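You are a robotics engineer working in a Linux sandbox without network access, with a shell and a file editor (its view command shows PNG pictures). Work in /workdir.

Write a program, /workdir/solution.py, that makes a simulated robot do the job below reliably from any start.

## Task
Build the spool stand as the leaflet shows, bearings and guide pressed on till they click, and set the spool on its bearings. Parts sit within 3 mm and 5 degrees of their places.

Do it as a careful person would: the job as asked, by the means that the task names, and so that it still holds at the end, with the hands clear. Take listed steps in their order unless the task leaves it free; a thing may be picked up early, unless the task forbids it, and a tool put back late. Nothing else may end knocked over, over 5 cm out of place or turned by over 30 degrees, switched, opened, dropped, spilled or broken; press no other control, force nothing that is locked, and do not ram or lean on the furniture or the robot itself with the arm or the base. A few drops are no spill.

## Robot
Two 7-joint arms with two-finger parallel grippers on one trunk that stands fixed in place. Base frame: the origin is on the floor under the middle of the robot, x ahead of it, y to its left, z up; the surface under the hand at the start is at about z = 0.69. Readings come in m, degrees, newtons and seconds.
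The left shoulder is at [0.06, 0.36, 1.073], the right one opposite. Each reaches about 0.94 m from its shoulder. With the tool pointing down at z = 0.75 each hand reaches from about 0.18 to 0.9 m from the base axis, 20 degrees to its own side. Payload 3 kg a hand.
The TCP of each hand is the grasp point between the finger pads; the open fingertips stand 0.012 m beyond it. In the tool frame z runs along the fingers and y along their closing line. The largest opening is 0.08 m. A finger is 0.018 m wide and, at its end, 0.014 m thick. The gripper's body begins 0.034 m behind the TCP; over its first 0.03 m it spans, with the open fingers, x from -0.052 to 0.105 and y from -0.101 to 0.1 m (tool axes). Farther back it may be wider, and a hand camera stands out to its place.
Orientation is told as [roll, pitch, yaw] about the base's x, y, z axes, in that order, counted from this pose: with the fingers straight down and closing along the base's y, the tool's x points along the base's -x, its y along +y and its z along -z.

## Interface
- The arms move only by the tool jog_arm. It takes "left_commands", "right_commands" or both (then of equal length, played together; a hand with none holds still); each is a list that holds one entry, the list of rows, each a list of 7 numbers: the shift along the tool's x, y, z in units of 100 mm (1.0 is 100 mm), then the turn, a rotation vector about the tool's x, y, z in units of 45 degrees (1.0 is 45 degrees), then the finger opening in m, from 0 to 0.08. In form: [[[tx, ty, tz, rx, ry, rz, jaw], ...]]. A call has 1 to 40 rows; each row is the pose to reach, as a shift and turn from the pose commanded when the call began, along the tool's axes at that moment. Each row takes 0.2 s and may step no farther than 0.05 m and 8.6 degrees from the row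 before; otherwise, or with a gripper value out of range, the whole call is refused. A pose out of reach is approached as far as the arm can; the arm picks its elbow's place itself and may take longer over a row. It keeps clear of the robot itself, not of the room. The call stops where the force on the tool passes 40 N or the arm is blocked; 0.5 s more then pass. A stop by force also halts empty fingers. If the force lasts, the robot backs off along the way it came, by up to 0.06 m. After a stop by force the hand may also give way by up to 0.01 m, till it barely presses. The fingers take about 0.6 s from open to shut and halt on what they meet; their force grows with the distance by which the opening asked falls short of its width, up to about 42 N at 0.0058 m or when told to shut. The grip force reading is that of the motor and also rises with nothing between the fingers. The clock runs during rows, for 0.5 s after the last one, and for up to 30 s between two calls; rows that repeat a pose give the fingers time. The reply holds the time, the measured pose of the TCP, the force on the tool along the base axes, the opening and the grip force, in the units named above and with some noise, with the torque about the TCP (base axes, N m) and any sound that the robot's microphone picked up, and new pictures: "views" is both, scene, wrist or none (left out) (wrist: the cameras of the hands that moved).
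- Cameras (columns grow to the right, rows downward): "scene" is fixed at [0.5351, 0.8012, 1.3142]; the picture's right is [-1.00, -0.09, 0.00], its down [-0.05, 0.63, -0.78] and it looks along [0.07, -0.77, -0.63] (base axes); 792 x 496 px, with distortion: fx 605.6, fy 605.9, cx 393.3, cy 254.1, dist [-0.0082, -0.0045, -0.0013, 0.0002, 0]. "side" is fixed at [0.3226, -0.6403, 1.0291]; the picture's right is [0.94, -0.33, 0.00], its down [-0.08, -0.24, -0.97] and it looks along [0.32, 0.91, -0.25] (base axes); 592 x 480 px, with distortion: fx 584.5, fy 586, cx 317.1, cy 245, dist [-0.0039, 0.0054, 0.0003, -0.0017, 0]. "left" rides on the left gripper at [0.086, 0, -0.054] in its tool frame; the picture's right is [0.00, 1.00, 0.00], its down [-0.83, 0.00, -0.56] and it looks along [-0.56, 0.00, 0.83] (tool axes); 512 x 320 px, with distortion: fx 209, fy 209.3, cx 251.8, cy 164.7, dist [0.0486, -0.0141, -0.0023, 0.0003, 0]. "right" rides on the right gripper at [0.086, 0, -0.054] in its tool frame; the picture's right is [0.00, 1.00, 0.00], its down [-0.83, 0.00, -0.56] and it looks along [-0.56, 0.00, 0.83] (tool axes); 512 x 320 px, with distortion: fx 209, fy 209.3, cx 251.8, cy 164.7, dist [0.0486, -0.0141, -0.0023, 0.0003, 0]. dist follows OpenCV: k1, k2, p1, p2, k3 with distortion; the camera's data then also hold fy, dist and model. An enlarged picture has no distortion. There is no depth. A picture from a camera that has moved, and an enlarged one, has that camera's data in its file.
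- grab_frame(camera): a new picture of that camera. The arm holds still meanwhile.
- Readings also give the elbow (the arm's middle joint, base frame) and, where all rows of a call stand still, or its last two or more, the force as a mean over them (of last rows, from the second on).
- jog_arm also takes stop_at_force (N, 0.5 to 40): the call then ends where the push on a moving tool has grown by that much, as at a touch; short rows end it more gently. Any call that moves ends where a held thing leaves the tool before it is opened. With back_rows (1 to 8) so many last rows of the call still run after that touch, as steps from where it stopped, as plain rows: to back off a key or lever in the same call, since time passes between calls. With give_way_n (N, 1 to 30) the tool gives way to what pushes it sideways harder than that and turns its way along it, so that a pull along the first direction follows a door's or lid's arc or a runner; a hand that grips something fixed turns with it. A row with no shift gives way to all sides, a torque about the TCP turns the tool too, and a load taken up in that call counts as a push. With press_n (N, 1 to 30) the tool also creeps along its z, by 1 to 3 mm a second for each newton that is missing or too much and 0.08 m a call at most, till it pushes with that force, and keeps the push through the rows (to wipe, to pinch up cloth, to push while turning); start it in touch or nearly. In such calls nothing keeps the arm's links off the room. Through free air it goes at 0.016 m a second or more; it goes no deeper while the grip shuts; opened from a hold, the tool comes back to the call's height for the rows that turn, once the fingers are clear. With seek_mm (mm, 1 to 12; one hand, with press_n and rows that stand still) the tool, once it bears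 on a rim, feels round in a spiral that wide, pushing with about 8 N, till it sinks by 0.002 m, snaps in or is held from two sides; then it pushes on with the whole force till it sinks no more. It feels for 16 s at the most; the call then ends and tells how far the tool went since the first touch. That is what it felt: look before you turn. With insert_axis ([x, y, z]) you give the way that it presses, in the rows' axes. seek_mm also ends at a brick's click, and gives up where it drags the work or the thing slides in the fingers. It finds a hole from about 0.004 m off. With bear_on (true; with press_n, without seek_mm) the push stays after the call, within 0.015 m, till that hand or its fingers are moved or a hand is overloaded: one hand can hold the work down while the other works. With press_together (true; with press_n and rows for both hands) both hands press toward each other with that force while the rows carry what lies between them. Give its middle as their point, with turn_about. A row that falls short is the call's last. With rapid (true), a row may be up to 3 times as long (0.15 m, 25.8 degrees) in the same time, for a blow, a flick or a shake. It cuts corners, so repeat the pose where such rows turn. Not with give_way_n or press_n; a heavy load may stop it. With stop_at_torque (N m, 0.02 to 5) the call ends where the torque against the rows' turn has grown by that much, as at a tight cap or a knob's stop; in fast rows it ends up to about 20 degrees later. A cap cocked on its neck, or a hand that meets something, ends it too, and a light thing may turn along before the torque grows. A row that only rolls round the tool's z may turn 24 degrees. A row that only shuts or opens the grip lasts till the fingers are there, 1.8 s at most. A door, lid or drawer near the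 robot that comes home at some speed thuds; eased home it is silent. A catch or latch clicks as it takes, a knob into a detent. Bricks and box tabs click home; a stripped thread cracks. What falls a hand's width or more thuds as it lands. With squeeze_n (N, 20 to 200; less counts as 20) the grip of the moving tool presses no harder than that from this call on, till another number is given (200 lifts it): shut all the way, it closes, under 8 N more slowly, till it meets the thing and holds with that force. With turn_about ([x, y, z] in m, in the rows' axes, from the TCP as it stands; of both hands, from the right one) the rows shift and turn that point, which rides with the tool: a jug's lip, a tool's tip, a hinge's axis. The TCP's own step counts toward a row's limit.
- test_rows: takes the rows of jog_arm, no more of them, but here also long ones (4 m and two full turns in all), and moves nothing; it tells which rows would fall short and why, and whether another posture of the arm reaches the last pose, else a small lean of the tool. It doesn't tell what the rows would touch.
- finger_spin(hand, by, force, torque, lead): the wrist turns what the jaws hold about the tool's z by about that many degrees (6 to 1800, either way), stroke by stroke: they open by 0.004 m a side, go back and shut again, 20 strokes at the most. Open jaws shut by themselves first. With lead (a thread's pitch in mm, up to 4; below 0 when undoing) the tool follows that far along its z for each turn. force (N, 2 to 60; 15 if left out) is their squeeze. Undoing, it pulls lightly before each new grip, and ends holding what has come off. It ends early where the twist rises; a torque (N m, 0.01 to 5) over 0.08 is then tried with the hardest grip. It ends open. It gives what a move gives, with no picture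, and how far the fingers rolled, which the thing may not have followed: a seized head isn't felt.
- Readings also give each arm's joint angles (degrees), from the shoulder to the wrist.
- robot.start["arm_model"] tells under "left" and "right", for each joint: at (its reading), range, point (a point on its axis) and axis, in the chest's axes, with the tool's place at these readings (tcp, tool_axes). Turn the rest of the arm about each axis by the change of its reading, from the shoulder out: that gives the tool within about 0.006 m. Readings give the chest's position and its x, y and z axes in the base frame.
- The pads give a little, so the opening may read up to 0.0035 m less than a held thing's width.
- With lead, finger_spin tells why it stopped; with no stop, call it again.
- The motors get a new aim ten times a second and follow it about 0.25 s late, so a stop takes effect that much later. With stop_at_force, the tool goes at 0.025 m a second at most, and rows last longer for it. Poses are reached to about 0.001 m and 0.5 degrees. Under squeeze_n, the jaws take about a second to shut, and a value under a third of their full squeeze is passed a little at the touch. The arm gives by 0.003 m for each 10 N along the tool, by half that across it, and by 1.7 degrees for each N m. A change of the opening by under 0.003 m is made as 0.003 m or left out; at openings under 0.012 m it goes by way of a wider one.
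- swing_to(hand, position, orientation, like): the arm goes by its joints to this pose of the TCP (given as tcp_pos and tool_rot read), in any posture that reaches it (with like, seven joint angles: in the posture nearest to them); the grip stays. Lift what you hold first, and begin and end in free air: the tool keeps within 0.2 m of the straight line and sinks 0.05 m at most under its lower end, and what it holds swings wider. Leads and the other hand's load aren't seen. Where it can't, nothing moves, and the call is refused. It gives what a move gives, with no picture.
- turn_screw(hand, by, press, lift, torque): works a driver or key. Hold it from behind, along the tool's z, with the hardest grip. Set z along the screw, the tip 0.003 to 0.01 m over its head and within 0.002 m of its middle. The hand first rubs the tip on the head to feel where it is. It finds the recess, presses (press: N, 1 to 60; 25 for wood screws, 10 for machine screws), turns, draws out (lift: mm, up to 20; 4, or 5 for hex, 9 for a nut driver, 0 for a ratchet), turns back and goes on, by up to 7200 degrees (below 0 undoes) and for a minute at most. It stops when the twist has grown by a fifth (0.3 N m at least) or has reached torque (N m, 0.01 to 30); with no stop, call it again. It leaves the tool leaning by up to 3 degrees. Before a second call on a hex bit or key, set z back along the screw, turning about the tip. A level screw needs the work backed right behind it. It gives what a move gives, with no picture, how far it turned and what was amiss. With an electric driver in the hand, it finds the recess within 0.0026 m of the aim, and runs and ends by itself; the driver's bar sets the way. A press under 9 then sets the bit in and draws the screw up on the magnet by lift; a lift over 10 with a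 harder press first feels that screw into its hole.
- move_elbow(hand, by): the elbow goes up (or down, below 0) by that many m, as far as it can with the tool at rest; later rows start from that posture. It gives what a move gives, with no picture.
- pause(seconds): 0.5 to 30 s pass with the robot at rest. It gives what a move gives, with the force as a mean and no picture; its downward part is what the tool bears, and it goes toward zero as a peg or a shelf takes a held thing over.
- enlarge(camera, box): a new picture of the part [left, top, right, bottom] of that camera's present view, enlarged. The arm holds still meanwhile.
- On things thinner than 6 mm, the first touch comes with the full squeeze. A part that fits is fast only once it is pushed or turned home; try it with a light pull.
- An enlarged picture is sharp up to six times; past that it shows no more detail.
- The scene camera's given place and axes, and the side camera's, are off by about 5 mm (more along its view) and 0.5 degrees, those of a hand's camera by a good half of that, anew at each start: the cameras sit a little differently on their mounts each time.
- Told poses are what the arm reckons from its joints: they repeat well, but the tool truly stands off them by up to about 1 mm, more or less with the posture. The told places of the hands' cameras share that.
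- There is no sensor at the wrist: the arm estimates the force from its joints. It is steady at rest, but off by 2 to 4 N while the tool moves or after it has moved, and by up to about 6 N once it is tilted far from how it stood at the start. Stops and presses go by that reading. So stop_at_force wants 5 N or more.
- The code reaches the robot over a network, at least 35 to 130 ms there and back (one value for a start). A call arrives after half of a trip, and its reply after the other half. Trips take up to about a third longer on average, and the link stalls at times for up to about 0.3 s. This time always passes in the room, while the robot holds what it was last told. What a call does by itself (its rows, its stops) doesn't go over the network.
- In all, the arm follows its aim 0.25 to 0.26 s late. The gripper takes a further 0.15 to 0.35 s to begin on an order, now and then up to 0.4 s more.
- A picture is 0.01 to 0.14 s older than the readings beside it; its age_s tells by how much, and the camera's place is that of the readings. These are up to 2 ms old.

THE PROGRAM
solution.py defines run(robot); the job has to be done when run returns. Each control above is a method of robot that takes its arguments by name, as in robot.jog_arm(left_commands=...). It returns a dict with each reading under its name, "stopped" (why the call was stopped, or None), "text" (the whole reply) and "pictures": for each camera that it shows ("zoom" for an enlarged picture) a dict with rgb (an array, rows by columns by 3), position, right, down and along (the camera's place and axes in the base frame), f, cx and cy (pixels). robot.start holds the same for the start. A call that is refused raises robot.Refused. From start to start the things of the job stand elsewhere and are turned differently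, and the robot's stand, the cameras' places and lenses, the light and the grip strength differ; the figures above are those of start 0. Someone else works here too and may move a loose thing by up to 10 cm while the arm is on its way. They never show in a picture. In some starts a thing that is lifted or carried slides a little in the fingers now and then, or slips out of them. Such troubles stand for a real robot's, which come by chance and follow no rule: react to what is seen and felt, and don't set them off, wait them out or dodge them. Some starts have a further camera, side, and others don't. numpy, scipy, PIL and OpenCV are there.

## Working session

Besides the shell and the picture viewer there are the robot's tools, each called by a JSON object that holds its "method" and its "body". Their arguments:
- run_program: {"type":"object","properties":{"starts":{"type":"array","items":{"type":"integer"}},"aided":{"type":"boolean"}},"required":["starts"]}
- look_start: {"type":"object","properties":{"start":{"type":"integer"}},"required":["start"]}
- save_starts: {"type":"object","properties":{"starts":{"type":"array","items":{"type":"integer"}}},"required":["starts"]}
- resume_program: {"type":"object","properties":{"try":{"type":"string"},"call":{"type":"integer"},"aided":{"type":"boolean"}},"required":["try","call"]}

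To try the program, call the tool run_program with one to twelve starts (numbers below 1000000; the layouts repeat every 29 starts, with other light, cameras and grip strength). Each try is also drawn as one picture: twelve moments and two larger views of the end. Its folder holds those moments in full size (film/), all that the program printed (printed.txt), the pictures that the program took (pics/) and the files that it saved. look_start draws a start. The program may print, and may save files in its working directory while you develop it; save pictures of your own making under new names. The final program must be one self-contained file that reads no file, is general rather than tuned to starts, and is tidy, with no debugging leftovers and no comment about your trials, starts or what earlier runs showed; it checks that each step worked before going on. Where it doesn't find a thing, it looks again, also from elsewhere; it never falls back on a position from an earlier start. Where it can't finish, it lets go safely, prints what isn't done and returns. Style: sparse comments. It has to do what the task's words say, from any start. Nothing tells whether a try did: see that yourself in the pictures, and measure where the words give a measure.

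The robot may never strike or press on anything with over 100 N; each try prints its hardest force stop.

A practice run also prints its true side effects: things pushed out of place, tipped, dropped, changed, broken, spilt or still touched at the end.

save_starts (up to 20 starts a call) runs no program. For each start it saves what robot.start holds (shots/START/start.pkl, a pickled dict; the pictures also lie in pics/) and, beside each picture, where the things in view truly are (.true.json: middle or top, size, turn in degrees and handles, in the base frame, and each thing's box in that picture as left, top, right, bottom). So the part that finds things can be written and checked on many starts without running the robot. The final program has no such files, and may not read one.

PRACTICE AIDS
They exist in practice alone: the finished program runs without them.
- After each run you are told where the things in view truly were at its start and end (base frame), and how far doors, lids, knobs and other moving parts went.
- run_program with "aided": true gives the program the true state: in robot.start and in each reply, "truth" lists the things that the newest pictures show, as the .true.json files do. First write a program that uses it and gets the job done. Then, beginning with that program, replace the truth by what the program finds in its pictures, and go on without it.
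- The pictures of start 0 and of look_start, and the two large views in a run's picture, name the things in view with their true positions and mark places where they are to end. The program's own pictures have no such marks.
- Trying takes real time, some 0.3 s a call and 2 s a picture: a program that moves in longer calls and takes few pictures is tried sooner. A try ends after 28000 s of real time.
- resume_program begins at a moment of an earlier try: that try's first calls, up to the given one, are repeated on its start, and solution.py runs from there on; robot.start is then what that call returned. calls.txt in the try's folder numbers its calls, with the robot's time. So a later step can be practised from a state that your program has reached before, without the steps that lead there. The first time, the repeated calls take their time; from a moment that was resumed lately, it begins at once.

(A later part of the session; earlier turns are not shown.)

```bash
cd /workdir; cat src/e_survey.py src/f_hands.py src/g_push.py
```

```text
# ---------------------------------------------------------------- the overview

AREA = grid(0.32, 0.64, 0, step=0.004) + (0.72, 0.18, TABLE)
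LEAFLET_LEAN = 27
BOARD_HEIGHT, BEARING_HEIGHT, ON_PEG, CRADLED = 0.004, 0.007, 0.015, 0.076
PEG_LEVEL = TABLE + BOARD_HEIGHT + ON_PEG


def footprint(outline, gap):
    """Points inside a flat outline, and points round it at this gap."""
    points = grid(0.16, 0.16, 0, step=0.003)
    contour = (np.array(outline) / MM).astype(np.float32)
    depth = np.array([cv2.pointPolygonTest(contour, tuple(p[:2] / MM), True) for p in points]) * MM
    return tuple(p[np.linspace(0, len(p) - 1, 60).astype(int)]
                 for p in (points[(depth > 0.002) & (depth < 0.014)], points[abs(depth + gap) < 0.0015]))


def white_point(picture):
    uv = picture.project(grid(0.1, 0.25, 0, step=0.005) + (0.72, 0.25, TABLE))
    colours = picture.sample(uv)[picture.shows(uv)]
    colour = np.median(colours[colours.min(1) >= np.median(colours.min(1))], 0)
    return colour / colour.mean()


class Survey:
    """Finds the things roughly in one overview from each hand. What is found is hidden from later searches."""

    def __init__(self, pictures):
        self.pictures, self.light, self.grey, self.bare = pictures, [], [], []
        for picture in pictures:
            rgb, uv = picture.rgb, picture.project(AREA)
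            light = rgb.mean(-1) / np.percentile(picture.sample(uv)[picture.shows(uv)].mean(-1), 70)
            colour = np.ptp(rgb, axis=-1) / (rgb.max(-1) + 1)
            green = (rgb[..., 1] - rgb[..., ::2].max(-1)) / (rgb[..., 1] + 1)
            shade = 1 - light / (cv2.morphologyEx(light, cv2.MORPH_CLOSE, np.ones((35, 35))) + 0.01)
            self.light.append(light)
            self.grey.append(((shade - 0.12) / 0.15).clip(0, 1) * (colour < 0.4) * (light > 0.2))
            self.bare.append(((light > 0.55) & (shade < 0.15) & (colour < 0.16) & (green < 0.03)).astype(np.float32))
        patch = (self.look(self.bare, AREA) > 0.4).reshape(len(np.unique(AREA[:, 0])), -1).astype(np.uint8)
        _, labels, stats, _ = cv2.connectedComponentsWithStats(cv2.morphologyEx(patch, cv2.MORPH_OPEN, np.ones((3, 3))))
        self.top = ConvexHull(AREA[labels.ravel() == 1 + stats[1:, cv2.CC_STAT_AREA].argmax(), :2])
        self.area = AREA[inset(self.top, AREA) > -0.01]

    def colour(self, name):
        return [((tint(p.rgb, name) - 0.3) / 0.35).clip(0, 1) for p in self.pictures]

    def look(self, fields, points):
        total, count = 0.0, 0
        for picture, field in zip(self.pictures, fields):
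            uv = picture.project(points)
            shown = picture.shows(uv)
            total, count = total + shown * picture.sample(uv, field), count + shown
        return total / np.maximum(count, 1)

    def hide(self, thing):
        for picture in self.pictures:
            picture.hide(thing.cloud)
        return thing

    def search(self, fields, height, inside, outside, yaws, spacing=1, others=None):
        """The score and pose at which the fields cover most inside points, and (the others) fewest outside ones."""
        seeds = self.area + UP * height
        seeds = seeds[self.look(fields, seeds) > 0.4][::spacing]
        best = (0.0, None)
        for yaw in yaws if len(seeds) else ():
            score = self.look(fields, seeds[:, None] + put(turn("z", yaw), inside)).mean(1)
            hopeful = np.argsort(-score)[:100]
            score = score[hopeful] - self.look(others or fields, seeds[hopeful, None] + put(turn("z", yaw), outside)).mean(1)
            if score.max() > best[0]:
                best = (score.max(), flat(*seeds[hopeful[score.argmax()]], yaw))
        return best

    def sharpen(self, kind, *guesses):
        thing = Thing(kind, guesses[0])
        fits = [fit(p, SHAPES[kind], guess, (0.007, 0.007, 0, 0, 0, 4), 0.01) for p in self.pictures for guess in guesses]
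        thing.at = max(fits, key=lambda f: f[1])[0]
        return thing

    def spool(self, height):
        """An upright spool with its middle this high over the table."""
        def arc(radius, offsets, angles):
            return np.array([(radius * np.sin(a), y, radius * np.cos(a) - 0.064) for y in offsets for a in np.radians(angles)])

        inside = arc(0.064, (-0.012, 0, 0.012), range(-110, 21, 10))
        outside = np.concatenate([arc(0.07, (-0.027, 0.027), range(-100, 21, 15)), arc(0.076, (-0.012, 0, 0.012), (-130, -120, 35, 45))])
        score, at = self.search(self.colour("purple"), height + 0.064, inside, outside, range(-90, 90, 4))
        return [self.sharpen("spool", raised(at, -0.064))] if score > 0.4 else []

    def leaflet(self):
        """Found by the fine dark line along its foot."""
        lines = []
        for light in self.light:
            ridge = cv2.morphologyEx(np.log(cv2.blur(light, (3, 1)) + 0.03), cv2.MORPH_BLACKHAT, np.ones((7, 1)))
            lines.append((ridge / 0.05).clip(0, 1) * (light > 0.5))
        foot = grid(0, 0.21, 0, step=0.007)
        score, at = self.search(lines, 0, foot, foot - 0.012 * X, range(-25, 26), 3)
        return [self.hide(Thing("leaflet", at @ turn("y", LEAFLET_LEAN)))] if score > 0.3 else []

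    def base(self):
        score, at = self.search(self.colour("blue"), 0.009, *footprint(BASE_OUTLINE, 0.012), range(0, 180, 5), 3)
        if score < 0.3:
            return []
        at = raised(at, BASE_HEIGHT - 0.009)
        return [self.sharpen("base", at, at @ FLIP)]

    def patch(self, kind):
        """Where a part's colour shows, whatever its pose."""
        score, at = self.search(self.colour(SHAPES[kind].colour), 0.012, grid(0.012, 0.012, 0, step=0.004), UP[None], [0])
        return [self.hide(Thing(kind, at @ shift(*-CLOUDS[kind].mean(0)), askew=True))] if score > 0.2 else []

    def frames(self, count):
        found, marks = [], footprint(FRAME_OUTLINE - (0, 0.01), 0.009)
        for _ in range(count):
            score, at = self.search(self.colour("orange"), PLATE / 2, *marks, range(0, 360, 6))
            found += [self.hide(self.sharpen("frame", at @ shift(0, -0.01, 0)))] if score > 0.4 else self.patch("frame")
        return found

    def board(self):
        marks = footprint(box(-0.128, 0.128, -0.02, 0.02), 0.008)
        score, at = self.search(self.grey, BOARD_HEIGHT, *marks, range(-180, 0, 2), 2, [1 - bare for bare in self.bare])
        return [Thing("board", at)] if score > 0.3 else []

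    def guide(self, yaw):
        post = np.array([(0, 0, z) for z in np.arange(-0.045, 0.008, 0.003)])
        score, at = self.search(self.colour("teal"), EYE, post, np.array([(0, 0, 0.03), (0, 0, -0.08)]), [yaw])
        return [Thing("guide", at @ shift(0, 0, BOARD_HEIGHT - EYE))] if score > 0.6 else self.patch("guide")


def any_pose(picture, kind):
    """The pose of a part that may have fallen anyhow, and the share of its edges that agree."""
    shape, random = SHAPES[kind], np.random.default_rng(0)
    coloured = cv2.blur(tint(picture.rgb, shape.colour), (3, 3)) > 0.5
    mask = cv2.morphologyEx((coloured & (picture.hidden == 0)).astype(np.uint8), cv2.MORPH_OPEN, np.ones((5, 5)))
    if mask.sum() < 200:
        return None, 0.0
    far = 0.012 * picture.f / (picture.camera[2, 3] - TABLE)
    mask = cv2.morphologyEx(mask, cv2.MORPH_CLOSE, cv2.getStructuringElement(cv2.MORPH_ELLIPSE, (int(far) * 3 // 2 | 1,) * 2))
    rim = max(cv2.findContours(mask, cv2.RETR_EXTERNAL, cv2.CHAIN_APPROX_NONE)[0], key=cv2.contourArea)
    mask = cv2.fillPoly(0 * mask, [rim], 1)
    rim = rim[np.linspace(0, len(rim) - 1, 60).astype(int), 0].astype(np.float32)
    off = cv2.distanceTransform(1 - (mask | picture.hidden), cv2.DIST_L2, 3)
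    points = shape.points(np.eye(4))
    middle = points.mean(0)
    points = (points - middle)[np.linspace(0, len(points) - 1, 110).astype(int)]
    centre = np.argwhere(mask).mean(0)[::-1]

    def costs(turns, places):
        world = np.einsum("nij,pj->npi", turns.as_matrix(), points) + places[:, None]
        uv = picture.project(world).astype(np.float32)
        missed = np.sqrt(sum((uv[:, :, None, k] - rim[:, k]) ** 2 for k in range(2)).min(1))
        aloft = (abs(world[..., 2].min(1) - TABLE - 0.008) - 0.01).clip(0)
        return (picture.sample(uv, off).clip(0, far).mean(1) + missed.clip(0, far).mean(1)) / far + 20 * aloft

    def settle(turns, freedom):
        heights = TABLE + 0.008 * freedom[2] - (turns.as_matrix()[:, 2] @ points.T).min(1)
        places = picture.on_level(centre, heights[:, None])
        best = np.argsort(costs(turns, places))[:20]
        for spread in np.geomspace(1, 0.15, 12):
            again = np.repeat(best, 25)
            noise = random.normal(size=(len(again), 6)) * freedom * spread * (np.arange(len(again)) % 25 > 0)[:, None]
            turns, places = Rotation.from_rotvec(noise[:, 3:] * 0.15) * turns[again], places[again] + noise[:, :3] * 0.005
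            cost = costs(turns, places).reshape(-1, 25)
            best = (np.arange(len(cost)) * 25 + cost.argmin(1))[np.argsort(cost.min(1))]
        return [pose(turns[k].as_matrix(), places[k]) @ shift(*-middle) for k in best[:6]]

    square = [Rotation.from_euler("z", yaw, degrees=True) * Rotation.create_group("O") for yaw in range(0, 90, 9)]
    guesses = []
    for turns, freedom in ((Rotation.concatenate(square), (1, 1, 0, 0, 0, 1)), (Rotation.random(3000, random), (1,) * 6)):
        for axis in range(3):
            guesses += settle(turns[abs(turns.as_matrix()[:, 2]).argmax(1) == axis], np.array(freedom))
    fits = [fit(picture, shape, guess, (0.006, 0.006, 0.006, 8, 8, 8), 0.004) for guess in guesses]
    return max(fits, key=lambda f: f[1] - costs(Rotation.from_matrix([f[0][:3, :3]]), put(f[0], [middle]))[0])


# ---------------------------------------------------------------- looking, reaching, picking, pressing

AGREEMENT = {"base": 0.35, "frame": 0.45, "bearing": 0.55, "guide": 0.3, "spool": 0.3}


def round_grasps(middle, depth):
    """Grasps from all round on an upright cylinder, whose middle comes this far beyond the TCP."""
    return [hold(middle, yaw, lean) @ shift(0.0075 * np.sin(np.radians(lean)), 0, -depth)
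            for lean in (0, 7, 14, 22, 30, 37) for yaw in range(0, 360, 15)]


def tools_for(thing, grasps, jaw):
    """Tool poses for grasps on a thing; where its pose is unsure, nearly level ones are levelled and kept off the table."""
    tools, tips = [thing.level @ grasp for grasp in grasps], grid(0.01, 0, 0, step=0.01) + (0, jaw / 2 + 0.015, 0.012)
    for k, tool in enumerate(tools if thing.askew and thing.kind != "frame" else ()):
        slope = np.degrees(np.arcsin(tool[2, 1].clip(-1, 1)))
        if abs(slope) < 8:
            tool = shift(*tool[:3, 3]) @ turn(np.cross(UP, tool[:3, 1]), slope) @ pose(tool[:3, :3])
            tools[k] = raised(tool, np.clip(TABLE - put(tool, tips)[:, 2].min(), 0, 0.004))
    return tools


def fit_bearing(picture, guess, spans, slack):
    """Like fit, after a search within these spans. The metal may look brighter or darker than the even seal."""
    offsets = grid(*spans, step=0.6 * MM)
    score = contrast(picture, BEARING, guess, offsets)
    if score.max() < 0.4:
        return guess, 0.0
    at, plain = guess @ shift(*offsets[score > score.max() - 0.04].mean(0)), copy.copy(picture)
    light, plain.hidden, fits = cv2.GaussianBlur(picture.rgb.mean(-1), None, 0.7), 0 * picture.hidden, []
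    seal = np.median(picture.sample(picture.project(put(at, circle(0.0076, 24) @ [X, Y])), light))
    for full in (200, 70, 25):
        plain.rgb = np.dstack([20 + 600 * (abs(light - seal) / full).clip(0, 1)] * 3)
        fits.append(fit(plain, BEARING, at, slack, 0.0015))
    return max(fits, key=lambda f: f[1])


def any_bearing(picture, near, reach):
    """Like fit_bearing, for one that may lie tilted or at another height."""
    view, offsets = unit(near - picture.camera[:3, 3]), grid(reach, reach, 0, step=0.8 * MM)
    guesses = [twist(np.r_[near + view * deeper, np.radians(tilt)]) for deeper in (-0.012, -0.005, 0.002, 0.009)
               for tilt in grid(30, 30, 0, step=10) if np.linalg.norm(tilt) < 35]
    guesses.sort(key=lambda at: -contrast(picture, BEARING, at, offsets).max())
    fits = [fit_bearing(picture, at, (reach, reach, 0), (0.003, 0.003, 0.003, 8, 8, 0)) for at in guesses[:6]]
    return max(fits, key=lambda f: f[1] - 0.002 * tilt_of(f[0]))


class Missing(Trouble):
    """A close look did not show a thing where it was expected."""


class NoRoom(Trouble):
    """A hand cannot get at a place."""


class Hands:
    def __init__(self, robot):
        readings = dict(robot.start)
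        self.arms = self.left, self.right = Arm(robot, "left", readings), Arm(robot, "right", readings)
        self.room, self.mishaps = Room(), (Trouble, robot.Refused, ValueError)

    def costs(self, arm, poses, jaw, skip=(), least=0.003):
        """Low for tool poses that are good to come down on: clear, well within reach and upright."""
        poses = np.array(poses)
        gaps = self.room.clearance(arm, [drawn_off(p, h) for h in (0, 0.025, 0.05) for p in poses], jaw, skip)
        gaps = gaps.reshape(3, -1).min(0)
        q, _, room = arm.solve(poses)
        cost = (180 - tilt_of(poses) + 0.02 * abs(q[:, 6] - arm.read("joint angles")[6])
                + 1.2 * (18 - room).clip(0) + 3000 * (0.013 - gaps).clip(0))
        return np.where(gaps < least, np.inf, cost)

    def best(self, arm, poses, jaw, skip=()):
        costs = self.costs(arm, poses, jaw, skip)
        if np.isinf(costs.min()):
            raise NoRoom(f"the {arm.name} hand has no room there")
        return int(costs.argmin())

    def detours(self, arm, track):
        """Bent versions of a track; first those that carry the load over bare table, well within its edges."""
        along = np.linspace(0, np.pi, len(track))
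        aside = np.cross(UP, unit((track[-1] - track[0])[:3, 3] * (1, 1, 0)))
        ways = np.array([track[:, :3, 3] + np.outer(a * np.sin(along) + b * np.sin(2 * along), aside)
                         for a, b in grid(0.2, 0.08, step=0.04)])
        room = 0.03 + np.ptp(CLOUDS[arm.load.kind], axis=0).max() / 2
        risk = ((room - self.room.distance(ways, self.room.things)).clip(0) + 3 * (room + 0.03 - inset(self.room.top, ways)).clip(0)
                + 3 * (np.linalg.norm((ways - arm.shoulder)[..., :2], axis=-1) - 0.76).clip(0))
        lengths = np.linalg.norm(np.diff(ways, axis=1), axis=-1)
        order = np.argsort((lengths * (1 + 60 * (risk[:, 1:] + risk[:, :-1]))).sum(1))
        return [np.array([pose(p[:3, :3], place) for p, place in zip(track, way)]) for way in ways[order[:2]]]

    def over_things(self, arm, track, jaw):
        """The track at heights that clear everything, or None. A load is kept low."""
        track, ends = track.copy(), track[[0, -1], 2, 3]
        heights, count = track[:, 2, 3], np.arange(len(track))
        if arm.load:
            heights[:] = TABLE + 0.02 - (track[:, 2, :3] @ arm.load.cloud.T).min(1)
        else:
            heights[:] = heights.clip(np.clip(ends[1], TABLE + 0.044, 0.9))
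        heights[[0, -1]] = heights[[0, -1]].clip(ends)
        while heights.max() < 1.14:
            heights[:] = (heights - 0.018 * abs(count - count[:, None])).max(1)
            low = self.room.clearance(arm, track, jaw, passing=True) < (0.011 if arm.load else 0.017)
            if not low.any():
                return track
            heights[low] += 0.012

    def travel(self, arm, target, jaw=None):
        straight, jaw = arm.track(target), arm.jaw if arm.load or jaw is None else jaw
        tracks = self.detours(arm, straight) + [straight] if arm.load else [straight]
        for track in (self.over_things(arm, track, max(arm.width, jaw)) for track in tracks):
            if track is not None:
                if jaw != arm.jaw:
                    arm.feel(track[0], step=0.03)
                    arm.jaw = jaw
                return arm.move(*track, target)
        raise NoRoom(f"the {arm.name} arm finds no clear way")

    def photo(self, arm, points=None, margin=0):
        picture = arm.photo(points, margin)
        for holder in self.arms:
            if holder.load:
                picture.hide(put(holder.pose, holder.load.cloud))
        return picture

    def see(self, arm, thing, reach=0.012):
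        """Corrects the pose of a resting thing from a close picture, and returns the picture."""
        shape, guess, least = SHAPES[thing.kind], thing.level, AGREEMENT[thing.kind]
        picture = self.photo(arm, shape.points(guess), reach + 0.004)
        hidden, askew = picture.hidden.copy(), thing.askew
        for part in thing.parts:
            picture.hide(put(guess, part.cloud))
        if thing.kind == "bearing":
            at, share = fit_bearing(picture, guess, (reach, reach, 0), (0.002, 0.002, 0, 0, 0, 0))
            if share < 0.75:
                tilted, more = any_bearing(picture, guess[:3, 3], reach)
                if more > share + 0.1:
                    at, share, askew = tilted, more, True
        elif askew:
            others = [shift(*offset) @ guess for offset in grid(2 * reach, 2 * reach, reach, step=reach)]
            at, share = fit_near(picture, shape, guess, (0.003, 0.003, 0.003, 3, 3, 3), reach / 2, others)
        else:
            at, share = fit_level(picture, shape, guess, reach)
        if share < least:
            raise Missing(f"the {thing.kind} is not where it was")
        thing.at, thing.askew, picture.hidden = at, askew, hidden
        return picture

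    def examine(self, thing):
        """Finds a frame's or the guide's pose afresh from above, however it lies. Returns the picture."""
        arm, middle = self.left, thing.cloud.mean(0)
        tools = [hold((*middle[:2], TABLE), yaw, lean) @ shift(0, 0, -0.17) for lean in (0, 20, 40) for yaw in range(0, 360, 30)]
        self.travel(arm, tools[self.best(arm, tools, OPEN)], OPEN)
        picture = self.photo(arm, grid(0.085, 0.085, 0, step=0.085) + middle)
        for other in self.room.things:
            for part in other.parts:
                picture.hide(put(other.at, part.cloud))
            if other.kind in (thing.kind, "leaflet") and other is not thing:
                picture.hide(other.cloud)
        at, share = any_pose(picture, thing.kind)
        if share < AGREEMENT[thing.kind]:
            raise Missing(f"the {thing.kind} is not to be made out")
        thing.at, thing.height = at, at[2, 3]
        return picture

    def see_load(self, arm):
        """Corrects the pose of what the hand holds. The pads keep it square to their closing line."""
        load, shape = arm.load, SHAPES[arm.load.kind]
        picture = arm.photo(shape.points(arm.pose @ load.at), 0.012)
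        if load.kind == "bearing":
            square = turn("z", bearing_of(load.at[1, :3]))
            at, share = fit_bearing(picture, picture.hand @ load.at @ square, (0.0006, 0.006, 0.006), (MM, 0.003, 0.003, 4, 0, 0))
            at = at @ inv(square)
        else:
            across, (span, turns) = abs(load.at[1, :3]), (0.024, [0]) if load.kind == "spool" else (0.016, [-15, 0, 15])
            slid = [picture.hand @ shift(*by) @ turn("y", a) @ load.at for by in grid(span, 0, span, step=0.008) for a in turns]
            slack = np.r_[0.003 - 0.002 * across, 1 + 2.5 * across]
            at, share = fit_near(picture, shape, picture.hand @ load.at, slack, 0.007, slid)
        if share < AGREEMENT[load.kind]:
            raise Trouble(f"the {load.kind} does not sit as it should in the {arm.name} hand")
        load.at = inv(picture.hand) @ at

    def lower(self, arm, target, force=10, step=0.004):
        """Goes down until it touches. Returns how far above the target the hand ends."""
        arm.feel(target, step=step, stop_at_force=force)
        return arm.pose[2, 3] - target[2, 3]

    def pick(self, arm, thing, grasps, jaw, widths):
        """Takes a thing by the best of these grasps (in the thing's axes) and lifts it."""
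        for _ in range(2):
            k = self.best(arm, tools_for(thing, grasps, jaw), jaw, [thing])
            tool = tools_for(thing, grasps, jaw)[k]
            hover = thing.cloud[:, 2].max() + 0.03 - tool[2, 3]
            self.travel(arm, drawn_off(tool, hover), jaw)
            self.see(arm, thing)
            tool = tools_for(thing, grasps, jaw)[k]
            if np.isfinite(self.costs(arm, [tool], jaw, [thing])):
                break
        else:
            raise NoRoom(f"the {arm.name} hand has no room at the {thing.kind}")
        arm.move(drawn_off(tool, hover - 0.008))
        if self.lower(arm, tool) > 0.0025:
            raise Trouble(f"the fingers touched something on their way to the {thing.kind}")
        arm.take(thing.kind, tool @ inv(grasps[k]), *widths)
        self.room.things.remove(thing)
        arm.feel(raised(arm.aim, 0.025), step=0.006)

    def hand_over(self, giver, taker, grasp, jaw, widths, release):
        self.see_load(giver)
        kind, at = giver.load.kind, giver.pose @ giver.load.at
        ready = at @ grasp @ shift(0, 0, -0.09)
        if apart(taker.aim, ready)[0] > 0.05:
            self.travel(taker, ready, jaw)
        taker.jaw = jaw
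        taker.move(ready, at @ grasp @ shift(0, 0, -0.04))
        taker.feel(at @ grasp, step=0.005, stop_at_force=10)
        taker.take(kind, at, *widths)
        giver.grip(release)
        giver.move(giver.aim @ shift(0, 0, -0.09), step=0.02)

    def let_go(self, arm, jaw, rise=0.03):
        arm.grip(jaw)
        arm.feel(drawn_off(arm.aim, rise), step=0.01)

    def set_down(self, arm, places, skip=()):
        """Puts the load at the best of these poses."""
        jaw, tools = min(arm.width + 0.016, OPEN), [at @ inv(arm.load.at) for at in places]
        k = self.best(arm, [raised(tool, 0.008) for tool in tools], jaw, skip)
        self.travel(arm, raised(tools[k], 0.02))
        self.lower(arm, raised(tools[k], -0.012), 6, 0.0015)
        self.room.things.append(Thing(arm.load.kind, places[k], tilt_of(places[k]) > 1))
        self.let_go(arm, jaw)

    def push_down(self, tool, force):
        """Pushes the left hand down to a pose with this force. Returns how far above it the hand stays."""
        beyond = 0.004 + force * 0.0006
        return self.lower(self.left, raised(tool, -beyond), force, MM) - beyond

    def press(self, top, yaws, jaw, force, thing):
        """Presses on a point of a thing with the fingertips."""
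        arm, tools = self.left, [hold(top + UP * 0.012, yaw) for yaw in yaws]
        tool = tools[self.best(arm, tools, jaw, [thing])]
        self.travel(arm, raised(tool, 0.03), jaw)
        arm.move(raised(tool, 0.011), step=0.005)
        left_over = self.push_down(tool, force)
        arm.feel(raised(tool, 0.03), step=0.01)
        return left_over


# ---------------------------------------------------------------- towing the base, which is too wide to grip

HOOK_POINTS = (-0.069, -0.026, -0.017, -0.008, 0, 0.008, 0.017, 0.026, 0.045)


def hooks(x, side):
    """Tool poses, in the base's axes, that dip a corner of one open finger into a slot; the most upright first."""
    tools, tips = [], np.array([(a, b, 0.012) for a in (-0.009, 0.009) for b in (-OPEN / 2 - 0.014, OPEN / 2 + 0.014)])
    for along, across, yaw in itertools.product((10, -10, 25, -25, 40, -40), (27, 40), (0, 90, 180, 270)):
        if along * x > -0.1:
            tool = turn("y", along) @ turn("x", -side * across) @ hold((0, 0, 0), yaw)
            corner = min(put(tool, tips), key=lambda p: p[2])
            tools.append(shift(*(x, side * (SLOT_Y + MM), 0) - corner) @ tool)
    return tools


def plan_tow(room, arm, goals):
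    """The straight tow, in line with its middle, that takes the base nearest to a goal: hook and shift."""
    base, goals, tows = room.one("base"), cKDTree(goals[:, :2]), []
    outline, others = base.cloud[::3, :2], cKDTree(np.concatenate([t.cloud[:, :2] for t in room.things if t is not base]))
    least = min(0.012, others.query(outline)[0].min() - MM)
    for x, side in itertools.product(HOOK_POINTS, (-1, 1)):
        ray = np.outer(np.arange(36) * 0.01, base.level[:3, :3] @ unit((x, side * SLOT_Y, 0)))
        free = (others.query(ray[:, None, :2] + outline)[0].min(1) > least) & (inset(room.top, base.place + ray) > 0.07)
        ray = ray[np.logical_and.accumulate(free)]
        left_over = goals.query((base.place + ray)[:, :2])[0].clip(0.007)
        if len(ray) < 2 or left_over.argmin() < 2:
            continue
        ray = ray[:left_over.argmin() + 1]
        tools = hooks(x, side)
        entry = room.clearance(arm, [raised(base.level @ t, h) for t in tools for h in (0, 0.04)], OPEN, [base])
        for tool in [t for t, gap in zip(tools, entry.reshape(-1, 2).min(1)) if gap > 0.006][:8]:
            gaps = room.clearance(arm, [shift(*end) @ base.level @ tool for end in ray], OPEN, [base])
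            end = np.logical_and.accumulate(gaps > 0.005).sum() - 1
            tilt = np.arccos(-tool[2, 2])
            tows.append((left_over[end] + 0.02 * tilt + 0.1 * abs(x) + 0.0002 * end, end, (tool, ray[end])))
    tows = [tow for tow in tows if tow[1] > 1]
    if not tows:
        raise Trouble("there is no way to tow the base within reach")
    return min(tows, key=lambda tow: tow[0])[2]
```

```bash
cd /workdir; sed -n 1,330p src/h_job.py
```

```text
# ---------------------------------------------------------------- finding the things and getting them ready

REST = {"left": hold((0.45, 0.5, 1.0), 0), "right": hold((0.42, -0.48, 1.02), 0)}
OVERVIEW = {"left": np.array([0.52, 0.24, 1.06]), "right": np.array([0.52, -0.12, 1.06])}
OTHER_VIEWS = ((0, 0, 0), (0, 0.08, 0), (0.04, -0.06, -0.02), (-0.03, 0.16, 0.02))
SPOTS = grid(0.25, 0.5, 0, step=0.01) + (0.65, 0.3, TABLE)


def frame_grasps(s):
    """The three holds that stand a lying frame up: by its waist's edges, by one end, and by its faces from above."""
    return (facing(-s * X, -UP, (0, 0.010, 0.0095)), facing(-s * Y, -s * X, (s * 0.05, 0.004, 0)),
            facing(-s * X, -Y, (-s * 0.016, 0.0205, 0)))


def edge_grasps(x, y, yaws=(0, 180), leans=(0, 20, -20, 40)):
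    """Grasps across a frame's plate, which may slope a little between the fingers."""
    return [shift(x, y, 0) @ turn("x", slope) @ hold((0, 0, 0), yaw, lean) @ shift(0, 0, -0.0095 - abs(slope) * 0.00012)
            for slope in (0, 17, -17) for yaw in yaws for lean in leans]


def rescue_grasps(kind):
    """Sets of grasps for a part that lies anyhow, each with its opening and a cost."""
    if kind == "guide":
        def sets(lean, offset):
            grasp = shift(offset, 0, EYE) @ hold((0, 0, 0), 180, -lean)
            return [[turn("z", a) @ grasp @ flip for a in (b, b + 180) for flip in (np.eye(4), FLIP)] for b in (0, 90)]
        return [(grasps, 0.036, cost) for lean, offset, cost in ((48, 0.0095, 0), (90, 0.0075, 70), (0, 0, 70))
                for grasps in sets(lean, offset)]
    faces = [flat(x, y, 0, yaw) @ facing(X, -Y, (0, 0.003, 0)) @ flip for x, y in ((0, 0.01), (-0.048, 0.012), (0.048, 0.012))
             for yaw in range(0, 360, 30) for flip in (np.eye(4), FLIP)]
    waist, lobes = edge_grasps(0, 0.01), edge_grasps(-PIN_X, 0.025) + edge_grasps(PIN_X, 0.025)
    pins = [g for pin in PINS for g in round_grasps(pin + UP * 0.0095, 0.0085)]
    return [(waist + [OVER @ g for g in waist], 0.036, 0), (lobes + [OVER @ g for g in lobes], 0.066, 10), (pins, 0.036, 5),
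            (faces, 0.04, 10)]


def bearing_gaps(picture, at):
    """For each pin of a frame at this pose, how far its bearing stands off its seat; None where there is none."""
    seats = [at @ shift(*pin + UP * BEARING_TOP) for pin in PINS]
    fits = [fit_bearing(picture, seat @ shift(0, 0, 0.003), (0.001, 0.001, 0.005), (0.0003, 0.0003, 0.002, 0, 0, 0)) for seat in seats]
    return [(inv(seat) @ at)[2, 3] if share > AGREEMENT["bearing"] else None for seat, (at, share) in zip(seats, fits)]


class Bench(Hands):
    def __init__(self, robot):
        super().__init__(robot)
        self.built, self.fitted, self.troubled, self.views = {}, False, False, itertools.cycle(OTHER_VIEWS)

    @property
    def base(self):
        return self.room.one("base")

    @property
    def seat(self):
        return self.base.level @ shift(SLOT_X, 0, SPOOL_HEIGHT)

    def calibrate(self):
        for arm in self.arms:
            self.travel(arm, hold(OVERVIEW[arm.name] + (0.04, 0, -0.02), 0, 15))
            arm.calibrate()

    def overview(self):
        offset, pictures = next(self.views), []
        for arm in self.arms:
            self.travel(arm, hold(OVERVIEW[arm.name] + offset, 0), OPEN)
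        for arm in self.arms:
            pictures.append(self.photo(arm))
            white = white_point(pictures[-1])
            pictures[-1].rgb, arm.white = (pictures[-1].rgb / white).astype(np.float32), arm.white * white
        return Survey(pictures)

    def look_round(self, closely=False):
        """Finds all things afresh; closely, also such as have fallen."""
        room, survey = self.room, self.overview()
        away = [part.kind for part in (*self.built.values(), self.left.load) if part]
        if room.top is None or survey.top.volume > room.top.volume:
            room.top = survey.top
        spools, loaded = [], False
        if "spool" not in away and "guide" in self.built:
            spools = survey.spool(BASE_HEIGHT + SPOOL_HEIGHT)
            loaded = any(apart(spool.at, self.seat)[0] < 0.04 for spool in spools)
        if "spool" not in away and not loaded:
            spools = survey.spool(CRADLED)
        cradles = room.all("cradle") or [Thing("cradle", raised(spool.level, -CRADLED)) for spool in spools]
        for spool in spools:
            spool.askew = "guide" in self.built
        things = [survey.hide(thing) for thing in spools + cradles] + (survey.leaflet() or room.all("leaflet"))
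        bases = room.all("base") if loaded else survey.base() or room.all("base")
        for base in bases:
            base.parts = self.built.values()
            if not loaded:
                self.orient(base)
            for part in base.parts:
                survey.hide(Thing(part.kind, base.at @ part.at))
        things += bases + survey.frames(2 - away.count("frame"))
        boards = survey.board() or room.all("board")
        if "guide" not in away:
            things += survey.guide(bearing_of(boards[0].at[:3, 0]) if boards else -90)
        for board in boards:
            pegs = [board.at @ shift(x, 0, ON_PEG) for x in PEGS]
            things += [Thing("bearing", at) for at in pegs if room.distance(at[:3, 3], things) > 0.02] + [board]
        room.things = things
        for guide in room.all("guide"):
            try:
                self.see(min(self.arms, key=lambda arm: apart(arm.aim, guide.at)[0]), guide)
                guide.askew |= room.distance(guide.place, boards) > 0.015
            except Missing:
                guide.askew = True
        self.travel(self.right, REST["right"])
        for thing in sorted(room.all("frame", "guide"), key=lambda thing: thing.askew):
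            if not self.left.load and (thing.askew or closely and thing.kind == "frame"):
                self.make_out(thing)
        if closely and room.all("frame"):
            self.find_bearings()

    def orient(self, base):
        """Tells the base's two ends apart; once parts hide its holes, by how it stood before."""
        picture = self.photo(self.right if self.left.load else self.left, BASE.points(base.at), 0.015)
        ends = [base.level, base.level @ FLIP]
        if self.built:
            ends = [min(ends, key=lambda at: apart(at, self.base.at)[1])]
        fits = [fit(picture, BASE, at, (0.005, 0.005, 0, 0, 0, 3), 0.008) for at in ends]
        base.at = max(fits, key=lambda f: f[1])[0]

    def find_bearings(self):
        """Adds the bearings that lie about, from steep, enlarged pictures of the whole table."""
        room, arm, offset = self.room, self.left, next(self.views) * np.array([1, 0.4, 0])
        for y, x in itertools.product((0.76, 0.52, 0.28, 0.04, -0.2), (0.54, 0.68, 0.82)):
            spots = grid(0.075, 0.125, 0, step=MM) + (x, y, TABLE + 0.012)
            spots = spots[inset(room.top, spots) > 0]
            if len(spots) < 100:
                continue
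            way = (x, y, 1.0) + offset - arm.shoulder
            way[:2] *= min(1, 0.66 / np.linalg.norm(way[:2]))
            self.travel(arm, hold(arm.shoulder + way, 0), OPEN)
            picture = self.photo(arm, spots[::50], 0.012)
            for thing in room.all("leaflet"):
                picture.hide(thing.cloud)
            for part in self.built.values():
                picture.hide(put(self.base.at, part.cloud))
            for frame, pin in itertools.product(room.all("frame"), PINS):
                picture.hide(put(frame.at, drum(0.007, 0.011, 0.019) + pin))
            spots = spots[picture.shows(picture.project(spots), 10)]
            score = contrast(picture, BEARING, np.eye(4), spots) if len(spots) else np.zeros(1)
            while score.max() > 0.5:
                spot = spots[score.argmax()]
                score[np.linalg.norm(spots - spot, axis=1) < 0.012] = 0
                self.add_bearing(picture, picture.project(spot))

    def add_bearing(self, picture, pixel):
        room = self.room
        for kinds, height in ((["base"], BASE_HEIGHT), (["frame"], PLATE), (["board"], BOARD_HEIGHT), ([], 0)):
            place = picture.on_level(pixel, TABLE + height + BEARING_HEIGHT)
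            if room.distance(place, room.all(*kinds)) < 0.006:
                break
        near = {bearing: np.linalg.norm((bearing.place - place)[:2]) for bearing in room.all("bearing")}
        if min(near.values(), default=1) > 0.012:
            room.things = [thing for thing in room.things if near.get(thing, 1) > 0.021] + [Thing("bearing", shift(*place))]

    def make_out(self, thing):
        """Examines a part, and tells whether it is askew. A frame that hides its bearings lies on them."""
        picture = self.examine(thing)
        if thing.kind == "guide":
            thing.askew = tilt_of(thing.at) > 6
            if self.room.distance(thing.place, self.room.all("base", "board", "frame")) > 0.015:
                thing.height = TABLE
            return
        if put(inv(thing.at), picture.camera[:3, 3])[2] < 0:
            thing.at = thing.at @ OVER
        thing.height = TABLE + PLATE / 2
        thing.askew = tilt_of(thing.at) > 4 or thing.place[2] > thing.height + 0.004
        if thing.askew and self.fitted and bearing_gaps(picture, thing.at) == [None, None]:
            thing.at = thing.at @ OVER

    def shortfall(self, spots, edge, reach, *keep_off):
        """By how much spots lack the room from the table's edge, the nearness and the distances from things."""
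        lacks = [edge - inset(self.room.top, spots), np.linalg.norm((spots - self.left.shoulder)[:, :2], axis=1) - reach]
        lacks += [far - self.room.distance(spots, things) for far, things in keep_off]
        return np.linalg.norm(np.clip(lacks, 0, None), axis=0)

    def workplaces(self):
        spots = SPOTS[SPOTS[:, 1] < 0.33]
        lack = self.shortfall(spots, 0.11, 0.68, (0.19, self.room.all("spool", "leaflet", "guide")), (0.14, self.room.all("board")))
        return spots[lack < lack.min() + 0.003]

    def base_way(self):
        """Where the base will be on its way to the nearest place to work on it."""
        base, goals = self.base, self.workplaces()
        way = min((goals - base.place) * (1, 1, 0), key=np.linalg.norm) * (not self.built)
        return [Thing("base", shift(*way * t) @ base.at) for t in np.linspace(0, 1, 6)]

    def put_spool_away(self, arm):
        """Stands the spool on the nearest free spot; the right hand takes it back to the cradle."""
        if arm is self.right:
            cradle = self.room.one("cradle")
            places = [cradle.at @ flat(0, 0, CRADLED, yaw) @ turn("y", roll) for yaw in (0, 180) for roll in range(0, 360, 10)]
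            return self.set_down(arm, places, [cradle])
        now = arm.pose @ arm.load.at
        lack = self.shortfall(SPOTS, 0.09, 0.68, (0.09, self.room.things))
        spot = SPOTS[(lack + 0.01 * np.linalg.norm(SPOTS - now[:3, 3], axis=1)).argmin()]
        level = facing(unit(np.cross(now[:3, 1] * (1, 1, 0), UP)), UP, spot + UP * 0.07)
        self.set_down(arm, [level @ turn("y", roll) for roll in range(0, 360, 10)])

    def put_away(self, arm):
        """Sets what the hand holds on a free spot, as near its proper way up as it can."""
        load = arm.load
        if load.kind == "spool":
            return self.put_spool_away(arm)
        room = 0.07 if load.kind == "bearing" else 0.13
        lack = self.shortfall(SPOTS, 0.095, 0.68, (1.45 * room, self.base_way()), (room, self.room.things))
        spot = SPOTS[(lack + 0.01 * np.linalg.norm(SPOTS - self.base.place, axis=1)).argmin()]
        slopes = [turn(axis, angle * sign) for angle in (35, 50) for axis in "xy" for sign in (1, -1)]
        for stance in [np.eye(4), *(slopes if load.kind == "frame" else ()), pose((arm.pose @ load.at)[:3, :3])]:
            cloud = put(stance, CLOUDS[load.kind])
            places = [flat(*spot, yaw) @ shift(*-cloud.mean(0)[:2], -cloud[:, 2].min()) @ stance for yaw in range(0, 360, 15)]
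            if load.kind == "frame" and tilt_of(stance) < 1:
                places = [at for at in places if arm.solve([at @ frame_grasps(s)[0] for s in (-1, 1)])[2].min() > 22] or places
            with contextlib.suppress(NoRoom):
                return self.set_down(arm, places)
        raise NoRoom(f"there is no room to set the {load.kind} down")

    def nudge(self, thing):
        """Pushes a thing that no grasp reaches toward the open."""
        arm, cloud, others = self.left, thing.cloud, [other for other in self.room.things if other is not thing]
        middle = np.r_[cloud.mean(0)[:2], max(TABLE, cloud[:, 2].min() - MM) + 0.015]

        def lack(way):
            return sum((self.shortfall(cloud + way * far, 0.06, 0.72, (0.12, others)) ** 4).mean() for far in (0.015, 0.03, 0.05))

        for way in sorted(map(heading, range(0, 360, 15)), key=lack):
            back = ((cloud - middle) @ way)[abs((cloud - middle) @ np.cross(UP, way)) < 0.015].min()
            tools = [hold(middle + way * (back - 0.02), yaw) for yaw in range(0, 360, 30)]
            costs = self.costs(arm, tools, 0, least=MM)
            costs += sum(self.costs(arm, [shift(*way * far) @ tool for tool in tools], 0, [thing]) for far in (0.03, 0.06))
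            if np.isfinite(costs.min()):
                self.travel(arm, raised(tools[costs.argmin()], 0.04), 0)
                self.lower(arm, tools[costs.argmin()], 6)
                arm.feel(shift(*way * 0.06) @ arm.aim, step=0.005, stop_at_force=10)
                arm.feel(raised(arm.aim, 0.04), step=0.01)
                thing.at = shift(*way * 0.05) @ thing.at
                return
        raise NoRoom(f"there is no getting at the {thing.kind}")

    def move_aside(self, thing):
        """Picks up a frame or the guide by any grasp and puts it on a free spot."""
        arm, sets = self.left, rescue_grasps(thing.kind)
        grasps, jaw, _ = min(sets, key=lambda s: self.costs(arm, tools_for(thing, *s[:2]), s[1], [thing]).min() + s[2])
        try:
            self.pick(arm, thing, grasps, jaw, (0.004, jaw - 0.008))
        except NoRoom:
            self.nudge(thing)
            self.make_out(thing)
            return thing
        self.put_away(arm)
        moved = self.room.things[-1]
        if thing.askew or moved.askew:
            self.make_out(moved)
        return moved

    def waist_grasps(self, frame, s):
        if tilt_of(frame.level) < 90:
            return [frame_grasps(s)[0]]
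        return [OVER @ g for g in edge_grasps(0, 0.01, [90 + 90 * s], [0])]

    def clear_frames(self):
        """Moves the frames aside that are in the base's way or hard to get at."""
        for frame in sorted(self.room.all("frame"), key=lambda frame: (-frame.place[2] * frame.askew, -frame.place[1])):
            for _ in range(2):
                cost = max(self.costs(self.left, [frame.level @ g for g in self.waist_grasps(frame, s)], 0.036, [frame]).min()
                           for s in (-1, 1))
                propped = frame.askew and tilt_of(frame.at) < 150
                if propped or cost > 12 or self.room.distance(frame.cloud, self.base_way()).min() < 0.06:
                    frame = self.move_aside(frame)
                if not propped:
                    break

    def place_base(self):
        arm = self.left
        for _ in range(6):
            base, goals = self.base, self.workplaces()
            if self.built or np.linalg.norm((goals - base.place)[:, :2], axis=1).min() < 0.025:
                return
            hook, way = plan_tow(self.room, arm, goals)
            self.travel(arm, raised(base.level @ hook, 0.025), OPEN)
            self.see(arm, base)
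            arm.move(raised(base.level @ hook, 0.004), step=0.008)
            if self.lower(arm, raised(base.level @ hook, -0.007), 6, MM) > 0.006:
                raise Trouble("the finger missed the base's slot")
            arm.feel(shift(*way) @ arm.aim, step=0.005, stop_at_force=18)
            arm.feel(raised(arm.aim, 0.03), step=0.01)
            self.look_round(self.fitted)
        raise Trouble("the base does not come within reach")

    def back_off(self, arm):
        if arm.load:
            arm.feel(raised(arm.aim, 0.02), step=0.005)
        elif arm.aim[2, 3] < 0.95:
            arm.grip(min(OPEN, arm.width + 0.012))
            arm.feel(arm.aim @ shift(0, 0, -0.06), step=0.015)
        arm.lift_elbow()

    def recover(self, keep_load):
        self.troubled = True
        for arm in self.arms:
            self.back_off(arm)
        if self.right.load:
            self.travel(self.left, REST["left"])
            self.put_away(self.right)
        self.travel(self.right, REST["right"])
        if self.left.load and not keep_load:
            self.put_away(self.left)
        self.look_round(closely=not self.left.load)


# ---------------------------------------------------------------- the job

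FRAME_FOOT = facing(X, Y, (0, 0, 0))
FRAME_MEETING, SPOOL_MEETING = hold((0.70, 0.24, 0.84), 260, -45), flat(0.66, 0.08, 0.9, 90)
INTO_SLOT = ((-2.5, 1, 1.4, 12, 5), (-2.5, 1, 2.4, 6, 5), (-2.5, 1, 3.4, 0, 5), (-2.5, -2, 3.8, 0, 5), (-2.5, 0.5, 4, 0, 5),
             (2.4, 0.5, 4, 0, 4), (2.4, 0.5, 5, 0, 0))
INTO_SOCKET = ((1.6, 1.6, 1.4, 12, 12), (1.6, 1.6, 2.4, 6, 6), (1.6, 1.6, 3.4, 0, 4), (1.6, 1.6, 4.9, 0, 0))
TRIES = 14


def leaning(corner, roll, pitch):
    """A part's pose, in the axes of its hole, when it leans on a corner of its foot."""
    return shift(*corner) @ turn("x", -np.sign(corner[1]) * roll) @ turn("y", np.sign(corner[0]) * pitch) @ shift(*-corner)
```

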